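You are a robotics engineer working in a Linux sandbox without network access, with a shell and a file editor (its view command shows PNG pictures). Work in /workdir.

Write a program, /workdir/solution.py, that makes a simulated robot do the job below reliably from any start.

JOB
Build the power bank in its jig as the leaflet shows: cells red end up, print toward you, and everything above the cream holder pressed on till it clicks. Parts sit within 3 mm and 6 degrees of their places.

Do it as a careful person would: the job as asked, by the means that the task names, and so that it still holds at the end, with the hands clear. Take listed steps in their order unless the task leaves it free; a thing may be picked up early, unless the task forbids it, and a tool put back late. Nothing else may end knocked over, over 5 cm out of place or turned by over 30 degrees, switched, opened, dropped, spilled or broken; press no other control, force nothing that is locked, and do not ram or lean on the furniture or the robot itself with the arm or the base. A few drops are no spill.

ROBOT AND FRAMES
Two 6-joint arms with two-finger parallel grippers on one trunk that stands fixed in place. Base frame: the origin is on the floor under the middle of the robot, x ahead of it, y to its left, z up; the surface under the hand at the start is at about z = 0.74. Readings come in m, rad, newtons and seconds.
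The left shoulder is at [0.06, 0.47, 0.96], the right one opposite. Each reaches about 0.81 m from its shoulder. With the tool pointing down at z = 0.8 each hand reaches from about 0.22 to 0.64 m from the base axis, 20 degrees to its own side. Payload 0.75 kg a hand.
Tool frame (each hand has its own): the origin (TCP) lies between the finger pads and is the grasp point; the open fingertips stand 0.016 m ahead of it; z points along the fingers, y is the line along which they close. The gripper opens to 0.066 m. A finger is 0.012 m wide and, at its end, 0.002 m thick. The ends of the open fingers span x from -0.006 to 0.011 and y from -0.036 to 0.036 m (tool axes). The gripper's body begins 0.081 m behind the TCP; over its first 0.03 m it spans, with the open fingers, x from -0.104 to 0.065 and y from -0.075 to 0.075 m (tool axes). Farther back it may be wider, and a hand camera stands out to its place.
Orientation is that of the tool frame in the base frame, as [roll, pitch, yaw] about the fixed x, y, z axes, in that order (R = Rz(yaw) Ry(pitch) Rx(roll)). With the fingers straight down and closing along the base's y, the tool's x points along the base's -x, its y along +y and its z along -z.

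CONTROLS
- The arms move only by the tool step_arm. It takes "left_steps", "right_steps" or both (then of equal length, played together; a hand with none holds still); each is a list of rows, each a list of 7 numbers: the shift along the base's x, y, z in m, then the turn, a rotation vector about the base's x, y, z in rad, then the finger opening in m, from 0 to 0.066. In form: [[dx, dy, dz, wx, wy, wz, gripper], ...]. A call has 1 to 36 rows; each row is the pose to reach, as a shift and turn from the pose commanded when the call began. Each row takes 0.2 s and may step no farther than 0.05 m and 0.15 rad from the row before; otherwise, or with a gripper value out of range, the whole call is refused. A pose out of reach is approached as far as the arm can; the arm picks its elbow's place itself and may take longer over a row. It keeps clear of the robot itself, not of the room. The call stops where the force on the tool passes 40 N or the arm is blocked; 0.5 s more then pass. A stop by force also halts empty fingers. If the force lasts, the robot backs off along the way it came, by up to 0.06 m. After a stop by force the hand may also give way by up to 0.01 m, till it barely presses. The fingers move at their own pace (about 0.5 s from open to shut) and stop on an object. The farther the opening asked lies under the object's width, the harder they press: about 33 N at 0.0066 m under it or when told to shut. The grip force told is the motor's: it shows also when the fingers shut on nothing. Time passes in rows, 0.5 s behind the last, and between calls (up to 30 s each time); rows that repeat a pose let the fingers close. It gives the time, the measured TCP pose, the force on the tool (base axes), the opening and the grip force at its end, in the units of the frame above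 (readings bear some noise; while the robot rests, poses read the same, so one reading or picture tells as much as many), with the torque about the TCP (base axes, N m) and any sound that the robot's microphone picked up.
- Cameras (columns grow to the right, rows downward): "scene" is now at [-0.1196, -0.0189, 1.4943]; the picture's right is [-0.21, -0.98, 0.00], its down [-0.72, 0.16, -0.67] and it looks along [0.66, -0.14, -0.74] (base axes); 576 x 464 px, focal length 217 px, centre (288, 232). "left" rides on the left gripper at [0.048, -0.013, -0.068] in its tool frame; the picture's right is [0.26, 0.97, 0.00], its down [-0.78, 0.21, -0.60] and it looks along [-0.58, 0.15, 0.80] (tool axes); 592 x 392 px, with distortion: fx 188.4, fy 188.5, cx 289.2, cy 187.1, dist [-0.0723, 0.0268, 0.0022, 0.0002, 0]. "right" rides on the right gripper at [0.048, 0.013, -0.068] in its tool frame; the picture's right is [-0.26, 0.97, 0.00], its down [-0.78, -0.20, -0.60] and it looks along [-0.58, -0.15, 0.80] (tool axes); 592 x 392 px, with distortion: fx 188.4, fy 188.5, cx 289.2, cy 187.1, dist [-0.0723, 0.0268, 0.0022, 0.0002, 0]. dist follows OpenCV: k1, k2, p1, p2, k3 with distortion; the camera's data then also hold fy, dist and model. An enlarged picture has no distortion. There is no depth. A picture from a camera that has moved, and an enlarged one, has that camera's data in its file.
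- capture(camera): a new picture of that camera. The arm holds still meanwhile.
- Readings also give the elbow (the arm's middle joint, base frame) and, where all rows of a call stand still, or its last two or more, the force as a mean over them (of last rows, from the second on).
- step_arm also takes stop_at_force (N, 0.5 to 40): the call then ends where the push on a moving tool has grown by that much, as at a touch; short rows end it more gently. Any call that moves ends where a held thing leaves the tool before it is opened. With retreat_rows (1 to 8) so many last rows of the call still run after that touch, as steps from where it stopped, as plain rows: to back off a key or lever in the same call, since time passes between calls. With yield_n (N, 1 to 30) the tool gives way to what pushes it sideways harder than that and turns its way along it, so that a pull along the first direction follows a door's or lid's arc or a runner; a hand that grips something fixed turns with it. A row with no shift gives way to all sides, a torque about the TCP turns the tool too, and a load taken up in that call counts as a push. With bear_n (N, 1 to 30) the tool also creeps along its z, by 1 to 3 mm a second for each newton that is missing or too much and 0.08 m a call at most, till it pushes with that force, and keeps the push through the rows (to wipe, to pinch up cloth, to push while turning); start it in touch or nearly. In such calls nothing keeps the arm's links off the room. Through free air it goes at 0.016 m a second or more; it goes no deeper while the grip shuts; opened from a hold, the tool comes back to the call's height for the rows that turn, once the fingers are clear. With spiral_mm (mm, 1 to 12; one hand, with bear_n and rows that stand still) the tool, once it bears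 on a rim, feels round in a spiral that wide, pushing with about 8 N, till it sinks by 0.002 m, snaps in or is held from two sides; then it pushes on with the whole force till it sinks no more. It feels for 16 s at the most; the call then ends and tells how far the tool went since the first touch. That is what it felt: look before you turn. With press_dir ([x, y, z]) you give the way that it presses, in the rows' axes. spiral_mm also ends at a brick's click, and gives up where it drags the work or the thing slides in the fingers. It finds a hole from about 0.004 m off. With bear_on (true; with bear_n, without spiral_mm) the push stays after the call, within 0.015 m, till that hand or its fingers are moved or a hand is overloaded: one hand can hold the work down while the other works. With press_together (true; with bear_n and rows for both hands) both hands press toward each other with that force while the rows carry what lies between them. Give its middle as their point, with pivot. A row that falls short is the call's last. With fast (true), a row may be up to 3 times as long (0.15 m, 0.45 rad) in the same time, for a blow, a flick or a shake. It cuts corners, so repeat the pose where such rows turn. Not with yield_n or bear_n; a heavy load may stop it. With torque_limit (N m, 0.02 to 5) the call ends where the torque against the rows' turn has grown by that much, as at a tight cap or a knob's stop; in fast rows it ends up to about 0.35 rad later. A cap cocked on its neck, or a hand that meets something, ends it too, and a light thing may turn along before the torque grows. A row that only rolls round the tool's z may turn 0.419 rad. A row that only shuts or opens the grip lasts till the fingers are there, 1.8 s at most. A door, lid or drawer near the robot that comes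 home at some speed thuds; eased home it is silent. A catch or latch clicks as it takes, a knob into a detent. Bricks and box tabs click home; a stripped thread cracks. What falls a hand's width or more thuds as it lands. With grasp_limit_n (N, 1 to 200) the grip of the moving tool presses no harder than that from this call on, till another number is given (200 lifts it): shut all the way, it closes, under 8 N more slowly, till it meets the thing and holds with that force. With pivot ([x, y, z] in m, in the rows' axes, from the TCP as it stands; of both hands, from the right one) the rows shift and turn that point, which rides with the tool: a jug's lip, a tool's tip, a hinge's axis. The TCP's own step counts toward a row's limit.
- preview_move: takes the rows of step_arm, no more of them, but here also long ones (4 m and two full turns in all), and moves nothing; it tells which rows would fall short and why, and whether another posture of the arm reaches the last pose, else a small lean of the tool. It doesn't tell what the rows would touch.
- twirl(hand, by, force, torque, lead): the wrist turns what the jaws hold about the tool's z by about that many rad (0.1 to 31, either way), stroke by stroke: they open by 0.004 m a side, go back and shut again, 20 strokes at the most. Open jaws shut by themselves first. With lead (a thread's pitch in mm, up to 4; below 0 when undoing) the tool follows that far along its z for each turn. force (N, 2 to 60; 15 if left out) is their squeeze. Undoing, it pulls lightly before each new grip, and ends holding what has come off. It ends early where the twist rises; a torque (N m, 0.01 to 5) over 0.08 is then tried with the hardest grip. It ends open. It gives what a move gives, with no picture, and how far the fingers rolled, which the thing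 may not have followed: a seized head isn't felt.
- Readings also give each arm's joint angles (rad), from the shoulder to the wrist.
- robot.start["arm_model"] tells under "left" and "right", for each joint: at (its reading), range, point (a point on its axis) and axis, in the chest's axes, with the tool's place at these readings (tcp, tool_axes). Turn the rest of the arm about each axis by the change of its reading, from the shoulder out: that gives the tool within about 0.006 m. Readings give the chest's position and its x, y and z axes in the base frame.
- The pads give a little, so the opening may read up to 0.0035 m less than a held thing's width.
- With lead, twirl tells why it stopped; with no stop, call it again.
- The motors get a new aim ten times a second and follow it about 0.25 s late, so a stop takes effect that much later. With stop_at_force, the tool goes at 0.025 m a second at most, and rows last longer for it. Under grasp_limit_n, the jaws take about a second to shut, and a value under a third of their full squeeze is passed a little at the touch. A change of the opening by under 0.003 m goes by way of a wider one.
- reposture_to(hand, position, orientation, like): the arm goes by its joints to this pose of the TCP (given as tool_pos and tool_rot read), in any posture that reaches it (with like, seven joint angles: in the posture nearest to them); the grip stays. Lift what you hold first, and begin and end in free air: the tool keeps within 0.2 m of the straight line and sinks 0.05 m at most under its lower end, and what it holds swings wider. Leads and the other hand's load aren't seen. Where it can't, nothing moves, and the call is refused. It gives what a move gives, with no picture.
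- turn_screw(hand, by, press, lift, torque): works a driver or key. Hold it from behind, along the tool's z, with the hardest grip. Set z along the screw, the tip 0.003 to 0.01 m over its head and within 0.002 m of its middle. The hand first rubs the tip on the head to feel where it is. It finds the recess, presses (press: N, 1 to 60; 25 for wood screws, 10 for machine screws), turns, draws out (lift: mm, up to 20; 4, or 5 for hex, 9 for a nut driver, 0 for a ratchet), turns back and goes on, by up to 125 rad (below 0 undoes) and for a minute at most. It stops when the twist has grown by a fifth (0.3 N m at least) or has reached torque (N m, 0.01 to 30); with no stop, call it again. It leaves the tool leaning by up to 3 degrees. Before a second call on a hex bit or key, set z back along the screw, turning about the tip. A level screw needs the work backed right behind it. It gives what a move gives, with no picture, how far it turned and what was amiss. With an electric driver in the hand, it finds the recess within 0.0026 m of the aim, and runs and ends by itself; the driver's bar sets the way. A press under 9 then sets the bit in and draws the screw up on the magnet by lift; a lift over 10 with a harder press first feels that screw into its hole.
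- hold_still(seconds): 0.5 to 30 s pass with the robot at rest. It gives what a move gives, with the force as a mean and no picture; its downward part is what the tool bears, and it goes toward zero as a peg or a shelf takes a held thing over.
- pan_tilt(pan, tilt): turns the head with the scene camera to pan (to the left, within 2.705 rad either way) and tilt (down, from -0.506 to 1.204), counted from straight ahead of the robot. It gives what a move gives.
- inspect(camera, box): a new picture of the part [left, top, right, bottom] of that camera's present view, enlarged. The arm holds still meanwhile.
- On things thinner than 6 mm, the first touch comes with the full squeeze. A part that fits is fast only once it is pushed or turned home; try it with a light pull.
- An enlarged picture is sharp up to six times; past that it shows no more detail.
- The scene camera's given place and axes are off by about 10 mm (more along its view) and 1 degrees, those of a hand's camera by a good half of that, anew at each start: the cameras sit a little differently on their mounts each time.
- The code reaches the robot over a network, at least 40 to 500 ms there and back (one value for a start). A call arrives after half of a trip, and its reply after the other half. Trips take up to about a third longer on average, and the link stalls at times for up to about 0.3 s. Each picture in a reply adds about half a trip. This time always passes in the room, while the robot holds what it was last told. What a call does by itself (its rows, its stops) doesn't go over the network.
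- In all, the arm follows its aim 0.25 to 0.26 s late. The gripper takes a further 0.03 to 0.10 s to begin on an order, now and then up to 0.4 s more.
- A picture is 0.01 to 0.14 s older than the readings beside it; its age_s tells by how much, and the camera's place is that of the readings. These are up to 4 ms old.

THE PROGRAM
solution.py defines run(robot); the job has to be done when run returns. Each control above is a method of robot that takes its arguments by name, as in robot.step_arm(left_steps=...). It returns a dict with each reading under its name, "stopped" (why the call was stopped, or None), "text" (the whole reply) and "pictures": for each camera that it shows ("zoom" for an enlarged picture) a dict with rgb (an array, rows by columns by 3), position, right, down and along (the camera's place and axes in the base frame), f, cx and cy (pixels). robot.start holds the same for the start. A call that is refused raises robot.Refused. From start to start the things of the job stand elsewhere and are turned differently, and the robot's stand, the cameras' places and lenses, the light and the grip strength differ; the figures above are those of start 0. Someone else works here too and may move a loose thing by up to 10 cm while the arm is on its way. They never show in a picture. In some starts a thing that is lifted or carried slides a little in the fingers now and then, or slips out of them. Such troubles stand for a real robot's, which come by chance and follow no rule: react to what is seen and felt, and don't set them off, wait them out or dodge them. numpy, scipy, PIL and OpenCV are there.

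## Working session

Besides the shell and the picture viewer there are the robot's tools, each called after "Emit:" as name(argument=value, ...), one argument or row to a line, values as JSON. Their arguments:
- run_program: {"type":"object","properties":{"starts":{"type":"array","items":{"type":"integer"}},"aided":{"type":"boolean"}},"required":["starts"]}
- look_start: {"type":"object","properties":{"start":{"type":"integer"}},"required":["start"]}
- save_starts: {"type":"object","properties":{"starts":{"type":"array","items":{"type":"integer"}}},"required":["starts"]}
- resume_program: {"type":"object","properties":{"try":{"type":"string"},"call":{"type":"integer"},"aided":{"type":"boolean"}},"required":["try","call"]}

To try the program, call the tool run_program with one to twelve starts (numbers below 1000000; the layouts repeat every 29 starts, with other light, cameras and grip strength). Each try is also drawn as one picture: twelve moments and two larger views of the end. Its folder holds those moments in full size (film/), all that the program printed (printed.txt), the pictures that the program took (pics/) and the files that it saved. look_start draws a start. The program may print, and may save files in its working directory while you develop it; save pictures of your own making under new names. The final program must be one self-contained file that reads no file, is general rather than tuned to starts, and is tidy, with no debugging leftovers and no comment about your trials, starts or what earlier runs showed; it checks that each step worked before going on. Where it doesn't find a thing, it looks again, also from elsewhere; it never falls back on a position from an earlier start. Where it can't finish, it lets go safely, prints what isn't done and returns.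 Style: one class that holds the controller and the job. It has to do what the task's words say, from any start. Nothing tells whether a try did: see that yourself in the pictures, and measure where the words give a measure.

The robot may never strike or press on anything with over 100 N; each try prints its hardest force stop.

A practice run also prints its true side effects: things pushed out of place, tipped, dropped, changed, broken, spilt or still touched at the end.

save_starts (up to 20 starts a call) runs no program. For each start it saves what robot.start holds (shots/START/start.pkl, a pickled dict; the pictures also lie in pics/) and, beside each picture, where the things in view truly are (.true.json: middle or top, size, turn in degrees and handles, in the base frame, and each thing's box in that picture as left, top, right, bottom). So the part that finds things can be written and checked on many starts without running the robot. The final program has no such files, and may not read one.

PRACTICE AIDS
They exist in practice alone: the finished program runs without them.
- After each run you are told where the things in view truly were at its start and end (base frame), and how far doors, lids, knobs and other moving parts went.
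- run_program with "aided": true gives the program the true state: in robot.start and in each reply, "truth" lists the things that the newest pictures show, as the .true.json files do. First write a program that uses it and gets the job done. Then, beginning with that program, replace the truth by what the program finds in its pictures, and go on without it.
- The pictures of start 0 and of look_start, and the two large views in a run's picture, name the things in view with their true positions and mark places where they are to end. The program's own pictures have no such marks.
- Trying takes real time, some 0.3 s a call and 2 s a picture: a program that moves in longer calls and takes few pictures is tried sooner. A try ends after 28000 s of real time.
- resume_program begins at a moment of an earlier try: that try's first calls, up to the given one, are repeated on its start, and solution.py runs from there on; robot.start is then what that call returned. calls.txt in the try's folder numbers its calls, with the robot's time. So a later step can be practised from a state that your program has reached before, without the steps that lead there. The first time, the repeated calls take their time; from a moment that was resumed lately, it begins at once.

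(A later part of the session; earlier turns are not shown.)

```bash
cd /workdir/src; cat i_survey.py j_job.py
```

```text
    # ------------------------------------------------------------ finding the parts

    def balance(self, pic):
        """Learns a camera's colour cast from the mat in a picture."""
        points = np.insert(np.mgrid[-0.39:0.39:0.01, -0.2:0.1:0.01].reshape(2, -1).T, 2, 0, axis=1)
        pixels = project(pic, points)[0]
        seen = in_view(pic, pixels)
        seen[seen] = ~hidden(points[seen], pic.pose[:3, 3], np.vstack([pic.blockers, placed((FIXTURES, EYE)).planes]))
        if seen.any():
            self.mat_colours[pic.name] = np.vstack([self.mat_colours.get(pic.name, np.zeros((0, 3))), lookup(pic.smooth, pixels[seen])])

    def explain(self, pic, but=None):
        """Tells a picture what is known to be in it, but for one thing."""
        known = self.lying(but) + [(BASE, EYE)]
        pic.gain = np.float32(MAT_COLOUR / np.median(self.mat_colours.get(pic.name, [MAT_COLOUR]), axis=0))
        pic.blockers = placed(*pic.hands, *known, (FIXTURES, EYE), (PLATFORM, self.room)).planes
        pic.stack, pic.cover = placed((self.stack(), EYE)), about(spread(1.5 * MM, 0.003), EYE, -0.1 * Y)
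        pic.expected[:] = 0
        expect(pic, MAT, EYE)
        pic.expected |= np.uint16(2) * (cv2.erode(pic.expected, np.ones((13, 13))) == 0)
        for body, m in known + [(FIXTURES, EYE)]:
            expect(pic, body, m)
        for body, m in pic.hands + [(WALLS, EYE), (PLATFORM, self.room)]:
            expect(pic, body, m, True)
        return pic

    def overview(self):
        """Pictures of the whole table from the scene camera."""
        for arm in self.arms:
            self.park(arm)
        return [self.look(None, box_corners((self.midline + x, -0.13, 0.01), (0.2, 0.27, 0.02))) for x in (-0.34, 0, 0.34)]

    def peer(self, points, facing=Z, but=None, sights=None):
        """A near picture of some points, if may be from the side that they face, by a hand that stays high over the table."""
        middle, options = points.mean(0), []
        hiders, solids = placed(*self.lying(but), (BASE, EYE), (PLATFORM, self.room)).planes, self.obstacles()
        nearest = max(0.19, 1.1 * np.ptp(points, axis=0).max())
        for arm in self.arms:
            joints = np.vstack([self.vantages(arm, middle, nearest + more, (0, 65 * DEG), 700) for more in (0, 0.04, 0.09, 0.16)])
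            tools = self.tool(arm, joints)
            eyes = (tools @ arm.eye)[:, :3, 3]
            costs = 12 * np.linalg.norm(eyes - middle, axis=1) - 5 * unit(eyes - middle) @ facing + 0.2 * np.abs(joints - arm.joints).sum(1)
            best = cheapest(np.where(carry(tools, SKIN[::4, :3])[..., 2].min(1) > 0.105, costs, np.inf), 60)
            best = best[self.arm_gaps(arm, joints[best], solids) > 0.015] if len(best) else best
            options += [(costs[i] + 6 * hidden(points if sights is None else sights, eyes[i], hiders).mean(), arm, joints[i]) for i in best]
        if not options:
            raise Snag("no camera gets near enough")
        _, arm, joints = min(options, key=lambda option: option[0])
        self.park(self.other(arm))
        self.travel(arm, joints)
        return self.look(arm, points)

    def loose(self, part=None):
        return [thing for thing in self.things if not thing.seated and part in (None, thing.part)]

    def missing(self):
        return [part for part in PARTS if sum(thing.part is part for thing in self.things) < len(part.seats)]

    def forget(self, thing):
        self.things = [each for each in self.things if each is not thing]
        self.last_seen[thing.part.name] = thing.pose[:3, 3]

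    def recognise(self, pics, more=()):
        """Looks in some pictures for the missing parts, with more pictures to bear them out.

        It adds those that it is sure of to the things, and tells the doubtful ones, the likeliest first."""
        grids, doubts, views = [], [], [self.explain(pic) for pic in (*pics, *more)]
        for pic in pics:
            pixels = np.moveaxis(np.mgrid[1:pic.size[1] - 1:2, 1:pic.size[0] - 1:2][::-1], 0, -1).astype(float)
            spots = ray_to_level(pic, pixels, 0.01)
            near = ((spots[..., :2] > AREA[0]) & (spots[..., :2] < AREA[1])).all(-1)
            grids.append(Record(pic=pic, pixels=pixels, spots=spots, near=near, like=likeness(pic.smooth[1:-1:2, 1:-1:2] * pic.gain)))
        for colour in ("slate", "cream", "teal", "red", "green", "black", "orange", "white"):
            kinds, tried = [part for part in PARTS if part.colour == colour], []
            size = min(part.size.max() for part in kinds)
            least = np.inf if len(kinds) > 1 else 1.25
            while len(tried) < 3 + 4 * (least == np.inf) and any(part.colour == colour for part in self.missing()):
                strength, first, pixel, spot = max((blob(grid, colour, size, tried) for grid in grids), key=lambda seed: seed[0])
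                if strength < 0.07:
                    break
                seeing = [first] + [pic for pic in views if pic is not first and in_view(pic, project(pic, spot)[0], -20)][:2]
                found = max((identify(part, seeing, pixel) for part in kinds), key=lambda each: each.score)
                print("    ", first.name, colour, "%.2f" % strength, (spot * 1e3).round(), "%.2f" % found.score, found.part.name if found.score else "")  #D
                if found.score < least:
                    tried.append(spot)
                    doubts.append(found)
                    continue
                self.things.append(found)
                for pic in views:
                    expect(pic, found.part.shape, found.pose)
                    pic.blockers = np.vstack([pic.blockers, placed((found.part.shape, found.pose)).planes])
        return sorted((doubt for doubt in doubts if doubt.score > 0.5), key=lambda doubt: -doubt.score)

    def scrutinise(self, guess, scene):
        """What a guess turns out to be from near by, and the picture that shows it."""
        part, middle = guess.part, carry(guess.pose, guess.part.middle)
        pic = self.peer(box_corners(middle, part.size.max() / 2 + np.array([0.02, 0.02, 0])), unit(Z - 0.5 * unit(middle * [1, 1, 0] + 0.6 * Y)), guess)
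        views = [self.explain(each, guess) for each in [pic] + scene if in_view(each, project(each, middle)[0], 10)][:2]
        options = [identify(kind, views, project(views[0], middle)[0]) for kind in PARTS if kind.colour == part.colour and views]
        options = [each for each in options if each.score > 0 and not self.doubles(each, guess)]
        return max([judge(part, guess.pose, views, spread(3 * MM, 0.06))] + options, key=lambda each: each.score), pic

    def doubles(self, guess, but):
        """Whether a guess is just another known thing of its kind."""
        part = guess.part
        return any(np.linalg.norm(carry(thing.pose, part.middle) - carry(guess.pose, part.middle)) < 0.7 * part.size.min()
                   for thing in self.things if thing.part is part and thing is not but)

    def clear_up(self, doubts, scene):
        """Takes a near look at doubtful things while parts of their colour are missing."""
        for guess in doubts:
            if any(part.colour == guess.part.colour for part in self.missing()) and self.is_vacant(guess):
                found = self.scrutinise(guess, scene)[0]
                print("   doubt", guess.part.name, "%.2f" % guess.score, (guess.pose[:3, 3] * 1e3).round(), found.part.name, "%.2f" % found.score)  #D
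                if found.score > (1.1 if found.part.colour == "white" else 0.85) and self.is_vacant(found):
                    self.things.append(found)

    def is_vacant(self, guess):
        """Whether no known thing lies where a guess has its middle."""
        return distances(carry(guess.pose, guess.part.middle), placed(*self.lying())) > 0.3 * min(guess.part.size.min(), 0.02)

    def check_things(self, pics):
        """Forgets the loose things that the pictures no longer show where they were."""
        for thing in self.loose():
            middle = carry(thing.pose, thing.part.middle)
            views = [self.explain(pic, thing) for pic in pics if in_view(pic, project(pic, middle)[0], 10)][:1]
            check = judge(thing.part, thing.pose, views, spread(MM, 0.02))
            if check.seen > 0.4 and check.score < 0.6 and not self.on_stack(thing):
                print("   gone", thing.part.name, "%.2f" % check.score)  #D
                self.forget(thing)

    def search_for(self, part, scene):
        """Goes over the table with the hands' cameras till a part is found, first where it was lost or may be hidden."""
        spots = np.insert(np.mgrid[-0.52:0.53:0.02, -0.44:0.15:0.02].reshape(2, -1).T, 2, 0.005, axis=1)
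        solids = placed(*self.lying(), (BASE, EYE), (FIXTURES, EYE))
        spots = spots[distances(spots, solids) > 2 * MM]
        wanted = 1.0 + 20 * hidden(spots, scene[0].pose[:3, 3], self.explain(scene[0]).blockers)
        wanted *= 1 + 3 * (np.linalg.norm(spots - self.last_seen.get(part.name, Z), axis=1) < 0.13)
        near = np.abs(spots[:, None] - spots).max(2) < 0.105
        for _ in range(30):
            if self.loose(part) or not wanted.any():
                break
            best = ((near @ wanted) * (wanted > 0)).argmax()
            group = near[best] & (wanted >= wanted[near[best]].max())
            try:
                pic = self.peer(np.vstack([spots[group] + side * 0.02 for side in (-X - Y, X + Y)]), sights=spots[group])
                self.clear_up([guess for guess in self.recognise([pic], scene) if guess.part.colour == part.colour], scene)
                wanted[in_view(pic, project(pic, spots)[0], 10) & ~hidden(spots, pic.pose[:3, 3], pic.blockers) & near[best]] = 0
            except Snag:
                wanted[group] = 0
            wanted[best] = 0
            wanted[group] //= 4

    def survey(self, part):
        """Brings the knowledge of the loose things up to date, and searches hard for a part that is needed now."""
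        for looks_left in (2, 1, 0):
            scene = self.overview()
            self.check_things(scene)
            if not looks_left or not self.missing() or len(self.things) >= self.most_found and self.loose(part):
                break
            self.clear_up(self.recognise(scene), scene)
        self.search_for(part, scene)
        self.most_found = len(self.things)
        return scene

    def examine(self, thing, scene):
        """Makes sure from near by how a thing lies."""
        part, middle = thing.part, carry(thing.pose, thing.part.middle)
        found, pic = self.scrutinise(thing, scene)
        print("   examined", part.name, "%.2f" % found.score, (offset(thing.pose, found.pose) * 1e3).round(1), "tilt %.0f" % (np.arccos(found.pose[2, 2]) / DEG))  #D
        if found.score < (0.55 if self.on_stack(thing) else 0.75) or found.part is not part:
            self.forget(thing)
            raise Snag("the %s is not where it was" % part.name)
        alike = [found.pose] if part.twin is None else [found.pose, found.pose @ part.twin]
        thing.pose, thing.votes = min(alike, key=lambda m: apart(part, m, thing.pose)), 0
        told = self.face(thing, pic)
        if part is SHELL:
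            outward = unit(middle - self.arms[int(middle[0] < self.midline)].base[:3, 3])
            for m in sorted((thing.pose, thing.pose @ HALF_TURN), key=lambda m: -m[:3, 1] @ outward):
                with suppress(Snag):
                    told = told or self.face(thing, self.explain(self.peer(carry(m, box_corners((0, -0.038, 0.05), (0.04, 0, 0.025))), -m[:3, 1], thing), thing))

    def face(self, thing, pic):
        """Lets a picture vote between a thing's pose and its twin of the same outline; tells whether it had a say."""
        part = thing.part
        vote = 0 if part.twin is None else np.sign(marked(part, thing.pose, pic) - marked(part, thing.pose @ part.twin, pic))
        if part.twin is not None: print("   vote", part.name, vote, thing.votes, pic.n)  #D
        thing.votes = min(thing.votes + vote, 2)
        if vote < 0 and thing.votes <= 0:
            self.put(thing, thing.pose @ part.twin)
            thing.votes = 1
        return vote != 0
    # ------------------------------------------------------------ the job

    def secure(self, arm, thing, seat):
        """Makes sure that a thing lies in its seat, and presses it home."""
        part, height = thing.part, self.inspect_seat(arm, thing, seat)
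        for boldness in BOLDNESS:
            for point in part.presses:
                if not self.clicked(thing) and (height > PROUD or part.clicks and not self.popped):
                    self.press(arm, thing, point, boldness)
                    height = self.inspect_seat(arm, thing, seat)
        if not self.clicked(thing) and (height > PROUD + 0.5 * MM or part.clicks and not self.popped and self.mishaps < 3):
            raise Snag("the %s does not go home" % part.name)
        thing.pose, thing.seated = self.seat_near(thing, seat), True
        self.built.append(thing)

    def exposed(self):
        """The parts that have to click and can be got at, the latest first."""
        covered = any(thing.part is LID for thing in self.built)
        return [thing for thing in self.built[::-1] if thing.part.clicks and (thing.part in (LID, BUTTON, PLUG) or not covered)]

    def mend(self, rounds):
        """Presses on the seated parts, in rounds of some boldness, till those that came loose have clicked again."""
        self.due = sum(thing.part.clicks for thing in self.built)
        for boldness in rounds:
            for thing in self.exposed():
                for point in thing.part.presses:
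                    if self.owed and (thing.part is not BUTTON or boldness > 1 and not self.to_do()):
                        with suppress(Snag):
                            self.press(self.nearer, thing, point, boldness)

    def audit(self):
        """While a click is missing, looks whether one of the latest parts has been knocked off its seat."""
        for thing in self.exposed()[:2]:
            if self.owed:
                seat = thing.pose
                self.park(self.other(self.nearer))
                self.watch(self.nearer, carry(seat, thing.part.middle))
                thing.seated, self.built = False, [each for each in self.built if each is not thing]
                self.inspect_seat(self.nearer, thing, seat)
                thing.pose, thing.seated = seat, True
                self.built = sorted(self.built + [thing], key=lambda each: PARTS.index(each.part))

    def choose(self, part, seat):
        """The loose part that is best to take next, looked at from near by; first any that went astray on the stack."""
        scene = self.survey(part)
        things = [thing for thing in self.loose(part) if self.on_stack(thing)] or self.loose(part)
        if not things:
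            raise Snag("no %s is to be seen" % part.name)
        if len(things) > 1:
            chart = self.chart(things[0], seat)
            things.sort(key=lambda thing: self.best_pick(thing, chart.values).cost + self.random.uniform(0, 3 * self.mishaps))
        if not self.clicked(things[0]):
            self.examine(things[0], scene)
        return things[0]

    def mount(self, part, seat):
        """Finds a part, brings it to its seat and makes it fast there."""
        self.popped, self.due = self.owed, self.due + part.clicks
        thing = self.choose(part, seat)
        if self.clicked(thing) and apart(part, thing.pose, seat) < np.pi / 2 or self.lies_in(thing, seat) and self.mishaps % 2 != part.clicks:
            arm = self.nearer
            self.park(self.other(arm))
            self.watch(arm, carry(seat, part.middle))
        else:
            arm, goal = self.fetch(thing, seat)
            self.insert(arm, goal)
        try:
            self.secure(arm, thing, seat)
        except Snag:
            if part is BUTTON and not self.clicked(thing) and thing.pose[2, 3] - seat[2, 3] > 4.2 * MM:
                thing.pose = thing.pose @ part.twin
            raise

    def free_hands(self):
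        """Sets down what a hand still holds, and takes both hands out of the way."""
        for arm in sorted(self.arms, key=lambda arm: arm.held is not None):
            for _ in range(3):
                try:
                    self.rise(arm, 0.02)
                    if arm.held:
                        self.rest(arm)
                    self.park(arm)
                    break
                except Snag as snag:
                    print("Snag: %s." % snag)

    def to_do(self):
        """The empty seats and their parts in the leaflet's order; of the cells, those far from the nearer arm come first."""
        cells = sorted(CELL.seats, key=lambda seat: -np.linalg.norm(seat[:3, 3] - self.nearer.home[:3, 3]))
        return [(part, seat) for part in PARTS for seat in (cells if part is CELL else part.seats)
                if not any(np.allclose(thing.pose[:3, 3], seat[:3, 3]) for thing in self.built)]

    def try_step(self):
        """Makes fast what came loose, then mounts the next part; tells whether that went without a snag."""
        try:
            self.mend(BOLDNESS[:1] if self.mishaps else BOLDNESS)
            self.audit()
            self.mount(*self.to_do()[0])
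            return True
        except Snag as snag:
            print("Snag: %s." % snag)
            self.free_hands()
            return False
        finally:
            for arm in self.arms:
                arm.base = arm.home

    def assemble(self):
        """Mounts part after part, till all are in or there have been too many snags."""
        snags = 0
        while self.to_do() and self.mishaps < TRIES and snags < MOST_SNAGS:
            if self.try_step():
                self.mishaps = 0
                for arm in self.arms:
                    arm.declined = arm.declined[:0]
            else:
                self.mishaps, snags = self.mishaps + 1, snags + 1
        self.mend((1, 1.15, 1, 1.5, 1))

    def build(self):
        """Does the whole job, leaves the hands clear and prints how it stands."""
        try:
            self.prepare()
            self.assemble()
        except (Snag, self.robot.Refused) as snag:
            print("Giving up: %s." % snag)
        self.free_hands()
        if self.to_do():
            print("Not done: no %s in place." % ", ".join(part.name for part, _ in self.to_do()))
        if self.owed:
            print("Not done: %d of the parts in place did not click." % self.owed)
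        if not self.to_do() and not self.owed:
            print("The power bank is built.")
```

```bash
cd /workdir/src; cat c_zcolour.py; cat ../dev/ideal.py; cat ../dev/x11.py; cat ../dev/go.sh
```

```text
# ---------------------------------------------------------------- colours

def likeness(rgb):
    """How likely each paint is to look like these white-balanced colours."""
    logs = np.log(rgb + 8)[..., None, :]
    tint, light = logs[..., ::2] - logs[..., 1:2], logs.mean(-1)
    pale, full, width, dark, bright = PAINTS[:, :2], PAINTS[:, 2:4], *PAINTS[:, 4:].T
    length = np.linalg.norm(full - pale, axis=1)
    along = np.clip(((tint - pale) * (full - pale)).sum(-1) / length ** 2, 0, 1)
    off = np.square(tint - pale - along[..., None] * (full - pale)).sum(-1) / width ** 2 + np.square((light - np.clip(light, dark, bright)) / 0.1)
    return (1 + off / 8) ** -5 / (2.5 * width * (length + 2.5 * width) * (bright - dark + 0.25))


def expect(pic, body, m, anything=False):
    """Marks the colours that a known shape gives to the picture."""
    extra = {each.colour for each in body.patches} - {None}
    for piece, corners in zip(body.solids, carry(m, body.corners)):
        depth = (corners - pic.pose[:3, 3]) @ pic.pose[:3, 2] - 0.01
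        front, behind = corners[depth > 0], corners[depth <= 0]
        if len(front):
            share = depth[depth > 0, None] / (depth[depth > 0, None] - depth[depth <= 0])
            cuts = front[:, None] + share[..., None] * (behind - front[:, None])
            pixels = project(pic, np.vstack([front, cuts.reshape(-1, 3)]))[0]
            names = COLOURS if anything else {piece.colour} | extra
            names = set(names).union(*[MAY_LOOK.get(name, ()) for name in names])
            hull = cv2.convexHull(pixels.astype(np.int32))
            mask = cv2.polylines(cv2.fillConvexPoly(np.zeros_like(pic.expected), hull, 1), [hull], True, 1, 5)
            pic.expected |= mask * np.uint16(sum(1 << COLOURS.index(name) for name in names))


def evidence(pic, pixels, like=None):
    """For each paint, from 1 where a pixel shows it unexpectedly to below 0 where it shows the bare mat or table."""
    like = likeness(lookup(pic.smooth, pixels) * pic.gain) if like is None else like
    col, row = np.moveaxis(np.clip(pixels.round().astype(int), 0, pic.size - 1), -1, 0)
    known = (pic.expected[row, col][..., None] >> np.arange(len(COLOURS), dtype=np.uint16)) & 1
    share = like * np.where(known, WONT, RARITY)
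    share /= share.sum(-1, keepdims=True) + 0.15
    return (np.minimum((share * (1 - known)) @ KINSHIP, 1) - 0.6 * share[..., :2].sum(-1, keepdims=True)) * in_view(pic, pixels, 0)[..., None]


def showing(part, m, pic, blocked=True):
    """The pixels and colours of the part's surface in a picture, and the share of its usual size that each stands for."""
    skin, eye = part.skin, carry(inverse(m), pic.pose[:3, 3])
    facing = (unit(eye - skin.points) * skin.normals).sum(1)
    index = np.flatnonzero(facing > 0.1)
    index = index[~hidden(skin.points[index] + 0.2 * MM * skin.normals[index], eye, part.shape.inner)]
    if blocked:
        index = index[~hidden(carry(m, skin.points[index]), pic.pose[:3, 3], pic.blockers)]
    return project(pic, carry(m, skin.points[index]))[0], skin.colours[index], facing[index] * 4 / len(skin.points)


def agreement(part, m, pic):
    """How well the picture's colours bear out the part at this pose (about 1 at best), and how much of it is in view."""
    pixels, colours, shares = showing(part, m, pic)
    if not len(shares):
        return 0.0, 0.0
    return float(evidence(pic, pixels)[np.arange(len(shares)), colours] @ shares), float(in_view(pic, pixels) @ shares)


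def halo(part, m, pic):
    """The share of the picture just outside the part's outline that shows some bright thing not accounted for."""
    pixels, depth = project(pic, carry(m, part.points))
    hull = cv2.convexHull(pixels.astype(np.float32))[:, 0]
    ends = np.vstack([hull, hull[:1]])
    lengths = np.r_[0, np.cumsum(np.linalg.norm(np.diff(ends, axis=0), axis=1))]
    rim = np.transpose([np.interp(np.arange(60) / 60 * lengths[-1], lengths, column) for column in ends.T])
    outward = unit((np.roll(rim, -1, 0) - np.roll(rim, 1, 0))[:, ::-1] * [1, -1])
    return float(np.maximum(evidence(pic, rim + outward * (2 + 1.5 * MM * pic.f / depth.mean()))[:, BRIGHT].max(1), 0).mean())


def ground(points):
    """The height of the mat or the table under each point."""
    mat = MAT.corners[0, :, :2]
    return TABLE * ((points[..., :2] < mat.min(0)) | (points[..., :2] > mat.max(0))).any(-1)


def over_jig(part, m):
    return (np.abs(carry(m, part.middle)[:2]) < BASE.size[:2] / 2 + 5 * MM).all()


def laid(part, attitudes, pic, pixels, deck):
    """The part lying in these attitudes with its middle at these pixels, on a deck of some height or else on the ground."""
    points = carry(attitudes, part.points) - carry(attitudes, part.middle)[:, None]
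    middles = ray_to_level(pic, pixels, (deck or TABLE / 2) - points[..., 2].min(1))
    for _ in range(2):
        middles = ray_to_level(pic, pixels, ((deck or ground(middles[:, None] + points)) - points[..., 2]).max(1))
    return shifted(attitudes, middles - carry(attitudes, part.middle))


def apart(part, a, b):
    """The least angle between two poses of a part, given that it looks alike after its turns."""
    return np.arccos(np.clip((((a @ part.turns)[..., :3, :3] * b[..., None, :3, :3]).sum((-1, -2)).max(-1) - 1) / 2, -1, 1))


def blob(grid, colour, size, tried):
    """The strongest patch of a colour and size in a picture's grid, away from the places already tried."""
    pic = grid.pic
    sharp = pic.f / np.median(project(pic, grid.spots[::20, ::20])[1])
    shown = np.maximum(evidence(pic, grid.pixels, grid.like)[..., COLOURS.index(colour)], 0) * grid.near
    blur = cv2.GaussianBlur(shown, (0, 0), 0.1 * size * sharp, borderType=cv2.BORDER_CONSTANT)
    for spot in tried:
        blur[np.linalg.norm(grid.spots - spot, axis=2) < 0.5 * size + 0.01] = 0
    at = np.unravel_index(blur.argmax(), blur.shape)
    return blur[at], pic, grid.pixels[at], grid.spots[at]


def guesses(part, pic, pixel, deck):
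    """Poses of the part, all unlike, that fit the colours about a pixel best."""
    poses, most = laid(part, part.attitudes, pic, pixel, deck), 6 if pic.name == "scene" else 12
    step = part.size.max() / 24 * pic.f / project(pic, poses[0, :3, 3])[1]
    fine = np.moveaxis(np.mgrid[-62:62, -62:62][::-1], 0, -1) / 2 + 0.25
    maps = evidence(pic, pixel + step * fine).reshape(62, 2, 62, 2, -1).mean((1, 3))
    shifts = np.mgrid[-10:11, -10:11].reshape(2, -1).T
    scores, best = np.zeros(len(poses)), np.zeros((len(poses), 2))
    for i, m in enumerate(poses):
        pixels, colours, shares = showing(part, m, pic, False)
        col, row = np.clip(((pixels - pixel) / step + 31).astype(int), 10, 51).T
        table = shares @ maps.take(((row * 62 + col) * len(COLOURS) + colours)[:, None] + shifts @ [1, 62] * len(COLOURS))
        scores[i], best[i] = table.max(), shifts[table.argmax()]
    poses, kept = laid(part, part.attitudes, pic, pixel + step * best, deck), []
    for i in np.argsort(-scores):
        if len(kept) < most and scores[i] > max(0.5 * scores.max(), 0.1) and (apart(part, poses[i], poses[kept]) > 20 * DEG).all():
            kept.append(i)
    return poses[kept]


def judge(part, m, pics, cover):
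    """Fits a rough pose to some pictures in turn, and scores it by their edges and colours."""
    scores, weights = [0], [0.02]
    cover = about(cover, m, carry(m, part.middle))
    for pic in pics:
        found = locate(part.shape, m, pic, cover, 500)
        colour, seen = agreement(part, found.seems, pic)
        if seen > 0.15 and found.seen:
            weights.append(min(seen, 0.6) * (1 if pic.name == "scene" else 2))
            scores.append(found.match + colour / max(seen, 0.6) ** 0.5 - halo(part, found.seems, pic))
            if found.match > 0.4:
                m, cover = found.pose, found.cover + spread(0.3 * MM, 0.01)
                points, sight = carry(m, part.points), pic.pose[:3, 3] - carry(m, part.middle)
                m = shifted(m, sight / sight[2] * max((ground(points) - points[:, 2]).max() - MM, 0))
    score = np.average(scores, weights=weights) - 0.3 * (part.name == "board" and m[2, 2] < 0)
    return Record(part=part, pose=m, cover=cover, score=score, seen=sum(weights), votes=0, seated=False)


def identify(part, pics, pixel):
    """The part's best pose at a pixel of the first picture."""
    cover = spread([0.04 * part.size.max() + MM] * 2 + [3 * MM], [0.08, 0.08, 0.1])
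    heights = np.arange(0.12, 0.02, -MM)
    decks = heights[distances(ray_to_level(pics[0], pixel, heights), pics[0].stack) < 0]
    options = [judge(part, m, pics, cover) for deck in (None, *decks[:1]) for m in guesses(part, pics[0], pixel, deck) if not deck or over_jig(part, m)]
    best = max(options, key=lambda option: option.score, default=Record(part=part, score=-np.inf))
    if options and len(part.turns) == 1:
        options.append(judge(part, best.pose @ HALF_TURN, pics, spread(MM, 0.03)))
    return max(options, key=lambda option: option.score, default=best)


def face_colours(pic, m, points, normals, least=0.6):
    """The colours at points of something at pose m, if the picture shows enough of them well."""
    points, eye = carry(m, points), pic.pose[:3, 3]
    pixels = project(pic, points)[0]
    seen = in_view(pic, pixels) & ((unit(eye - points) @ m[:3, :3] * normals).sum(1) > 0.3) & ~hidden(points, eye, pic.blockers)
    return lookup(pic.smooth, pixels[seen]) + 8 if seen.mean() > least else None


def marked(part, m, pic):
    """1 if the cell's red end, the display's stripe or the shell's print shows where pose m has it, -1 if it plainly does not, else 0."""
    if part is CELL:
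        colours = face_colours(pic, m, *RED_END, 0.12)
        return 0 if colours is None else np.sign(np.percentile(np.log(colours[:, 0] / colours[:, 1]), 85) - 0.25)
    if part is DISPLAY:
        both = [face_colours(pic, each, STRIPE, Z) for each in (m, m @ HALF_TURN)]
        blues = [np.median(np.log(colours[:, 2] / colours[:, 0])) for colours in both if colours is not None]
        return np.sign(blues[0] - blues[1]) if len(blues) == 2 and np.ptp(blues) > 0.25 else 0
    colours = face_colours(pic, m, PRINT, -Y) if part is SHELL else None
    if colours is None:
        return 0
    light = np.log(colours.mean(1))
    return np.sign(np.percentile(np.abs(light[3:] - light[:-3]), 85) - 0.1)
"""ideal.py [-v] starts... : the planner on surveyed layouts with a perfect robot"""
from sv import *
import _sol, time, traceback, os, builtins
VERB='-v' in sys.argv
if not VERB: _sol.print=lambda *a,**k:None
def layout(s):
    runs=[r for r in ('029_start%d'%s,'028_start%d'%s) if os.path.exists('/workdir/runs/'+r)]
    job=job_from(runs[0]+'/final.pkl'); S=to_station(runs[0])
    if s==3: job.things=[t for t in job.things if np.linalg.norm(t.pose[:2,3]-[.312,-.087])>.02]+[mk(PLUG,257,112,-8,20)]
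    if s==11: job.things.append(mk(PLUG,205,-115,0,40))
    for t in job.things:
        if t.part is CELL and t.pose[2,2]<-.9: t.pose=pose(at=np.r_[t.pose[:2,3],0])
    for o in truths(runs[0]):
        part=KIND[NAMES[o['name']]]; c=carry(S,np.array(o['centre']))
        if not any(t.part is part and np.linalg.norm(carry(t.pose,part.middle)-c)<.02 for t in job.things):
            R=turn(Z*(o['yaw']+90)*DEG)@turn(X*o['tilt']*DEG); job.things.append(Record(part=part,pose=pose(R,c-R@part.middle),mishaps=0,seated=False,faced=True))
    for t in job.things:
        t.faced=True
        if t.part is SHELL and t.pose[2,2]>.999: t.pose=shifted(t.pose,Z*((ground(carry(t.pose,t.part.points))-carry(t.pose,t.part.points)[:,2]).max()))
    return job
def mk(part,x,y,z,yaw): return Record(part=part,pose=pose(turn(Z*yaw*DEG),np.array([x,y,z])*MM),mishaps=0,seated=False,faced=True)
_sol.locate=lambda body,start,pic,cover,tries=0: Record(pose=start,seems=start,match=1.0,seen=99,cover=cover)
class Bot:
    n=0
    class Refused(Exception): pass
class Ideal(PowerBankBuilder):
    def lead(self,arm,joints,ways): return np.zeros(6)
    def trace(self,*a): pass
    def moved(self,arm,j):
        self.robot.n+=1; arm.joints=arm.aim=np.array(j)
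        if arm.held:
            arm.held.pose=self.tool(arm)@inverse(arm.grasp)
        return {'stopped':None,arm.name+'_force':0}
    def play(self,arm,aims,width=None):
        if width is not None: arm.width=width; arm.opening=max(width,self.pending if width==0 else 0)
        return self.moved(arm,aims[-1])
    def swing(self,arm,joints,splits=2): self.moved(arm,joints)
    def look(self,arm,points=None):
        self.robot.n+=1; return Record(hands=[],pose=EYE,blockers=None)
    def face(self,*a): pass
    def survey(self,part):
        for a in self.arms: self.park(a)
        self.robot.n+=3; return []
    def examine(self,thing,scene): self.robot.n+=4
    def grasp(self,arm,thing,pick,*a):
        self.pending=pick.width; self.acts.append(('T' if self.other(arm).held else 'P')+arm.name[0]+('' if thing.part is self.now else '('+thing.part.name+')')+('%.0f'%pick.cost if pick.cost>12 else '')+('~%.0f'%(np.linalg.norm(offset(pick.aim,pick.grasp)[3:])/DEG) if not np.allclose(pick.aim,pick.grasp) else ''))
        try: return super().grasp(arm,thing,pick,*a)
        finally: self.pending=0
    def set_down(self,arm,goal,*a):
        self.acts.append('R'+('' if arm.held.part is self.now else '('+arm.held.part.name+')')); return super().set_down(arm,goal,*a)
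    def insert(self,arm,goal):
        seat=goal
        c=self.seat_costs(arm,arm.held.part,seat,arm.grasp[None],np.array([arm.grip_width]),self.obstacles())[1].min()
        self.acts.append('I%.0f'%c); thing=arm.held; super().insert(arm,goal); thing.pose=pose(thing.pose[:3,:3].round(),goal[:3,3]) if thing.part.turns is not ROUND else pose(at=goal[:3,3])
    def shove(self,thing,stroke):
        self.acts.append('SHOVE%s%.0f%s'%(stroke.arm.name[0],stroke.cost,(offset(thing.pose,stroke.end)[[0,1,5]]*[1e3,1e3,57]).round())); super().shove(thing,stroke)
        p=carry(thing.pose,thing.part.points); thing.pose=shifted(thing.pose,Z*(ground(p)-p[:,2]).max())
    def press(self,*a):
        self.fast=self.due; super().press(*a)
    def register(self,arm,thing,seat): return self.look(arm)
    def measure(self,*a): return 1
    def inspect_seat(self,*a): self.robot.n+=1; return 0
def evaluate(s,only=None):
    job=layout(s); job.__class__=Ideal; job.robot=Bot(); job.__dict__.pop('owed',0); job.due=job.fast=job.mishaps=job.fumbles=0; job.popped=0; job.built=[]; job.press_tilt=55*DEG; job.nearer=job.arms[int(job.midline>0)]; [setattr(a,'declined',np.zeros((0,6))) for a in job.arms]; job.last_seen={}; job.faults=[]; job.pending=0; out=[]; t0=time.time()
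    for part,seat in job.to_do():
        job.acts=[]; job.now=part; job.due=job.fast=0
        if only and part.name not in only: ok=False
        else:
            if VERB: print('==',part.name)
            n=len(out); 
            for _ in range(5):
                try: job.due=job.fast=0; job.mount(part,seat); ok=True; break
                except Snag as e:
                    ok=False
                    if 'shoved' not in str(e): job.acts.append('!!%s!!'%e); break
            out.append(part.name[:2]+':'+''.join(a+',' for a in job.acts)[:-1])
        if not ok:
            t=next((a.held for a in job.arms if a.held),None) or min(job.loose(part),key=lambda t:-t.pose[0,3])
            for a in job.arms: a.held=None; job.moved(a,PARKED); a.base=a.home
            t.pose=seat; t.seated=True
    print(s,'calls',job.robot.n,'cpu %.0f'%(time.time()-t0),' '.join(out),flush=True)
if __name__=='__main__':
    only=[a for a in sys.argv[1:] if a in KIND]
    for s in [int(a) for a in sys.argv[1:] if a.isdigit()] or range(19): evaluate(s,only)
class Full(Dev):
    report = []
    def try_step(self):
        part, seat = self.to_do()[0]; n = self.robot.n
        if n > LIMIT: raise Snag('call limit')
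        print('==', part.name, (seat[:3, 3] * 1e3).round(), 'call', n, 'real %.0f' % (time.time() - self.robot.t0), 'owed', self.owed, 'try', self.mishaps)
        ok = super().try_step()
        self.report.append('%s%s:%d' % (part.name[:2], '' if ok else '!', self.robot.n - n))
        return ok
def exp(job):
    try: job.build()
    finally: tell(' '.join(job.report), 'owed', job.owed, 'left', len(job.to_do()))
    job.look(None, box_corners((0, 0, .05), (.08, .05, .06)))
def run(robot): develop(robot, exp, Full)
#!/bin/bash
# go.sh exp.py 'python lines'
cd /workdir/src; echo "$2" > /tmp/params.py; python3 build.py ../dev/rec.py ../dev/hand0.py ../dev/$1 /tmp/params.py; cd ..; python3 -c "import solution"; date
```

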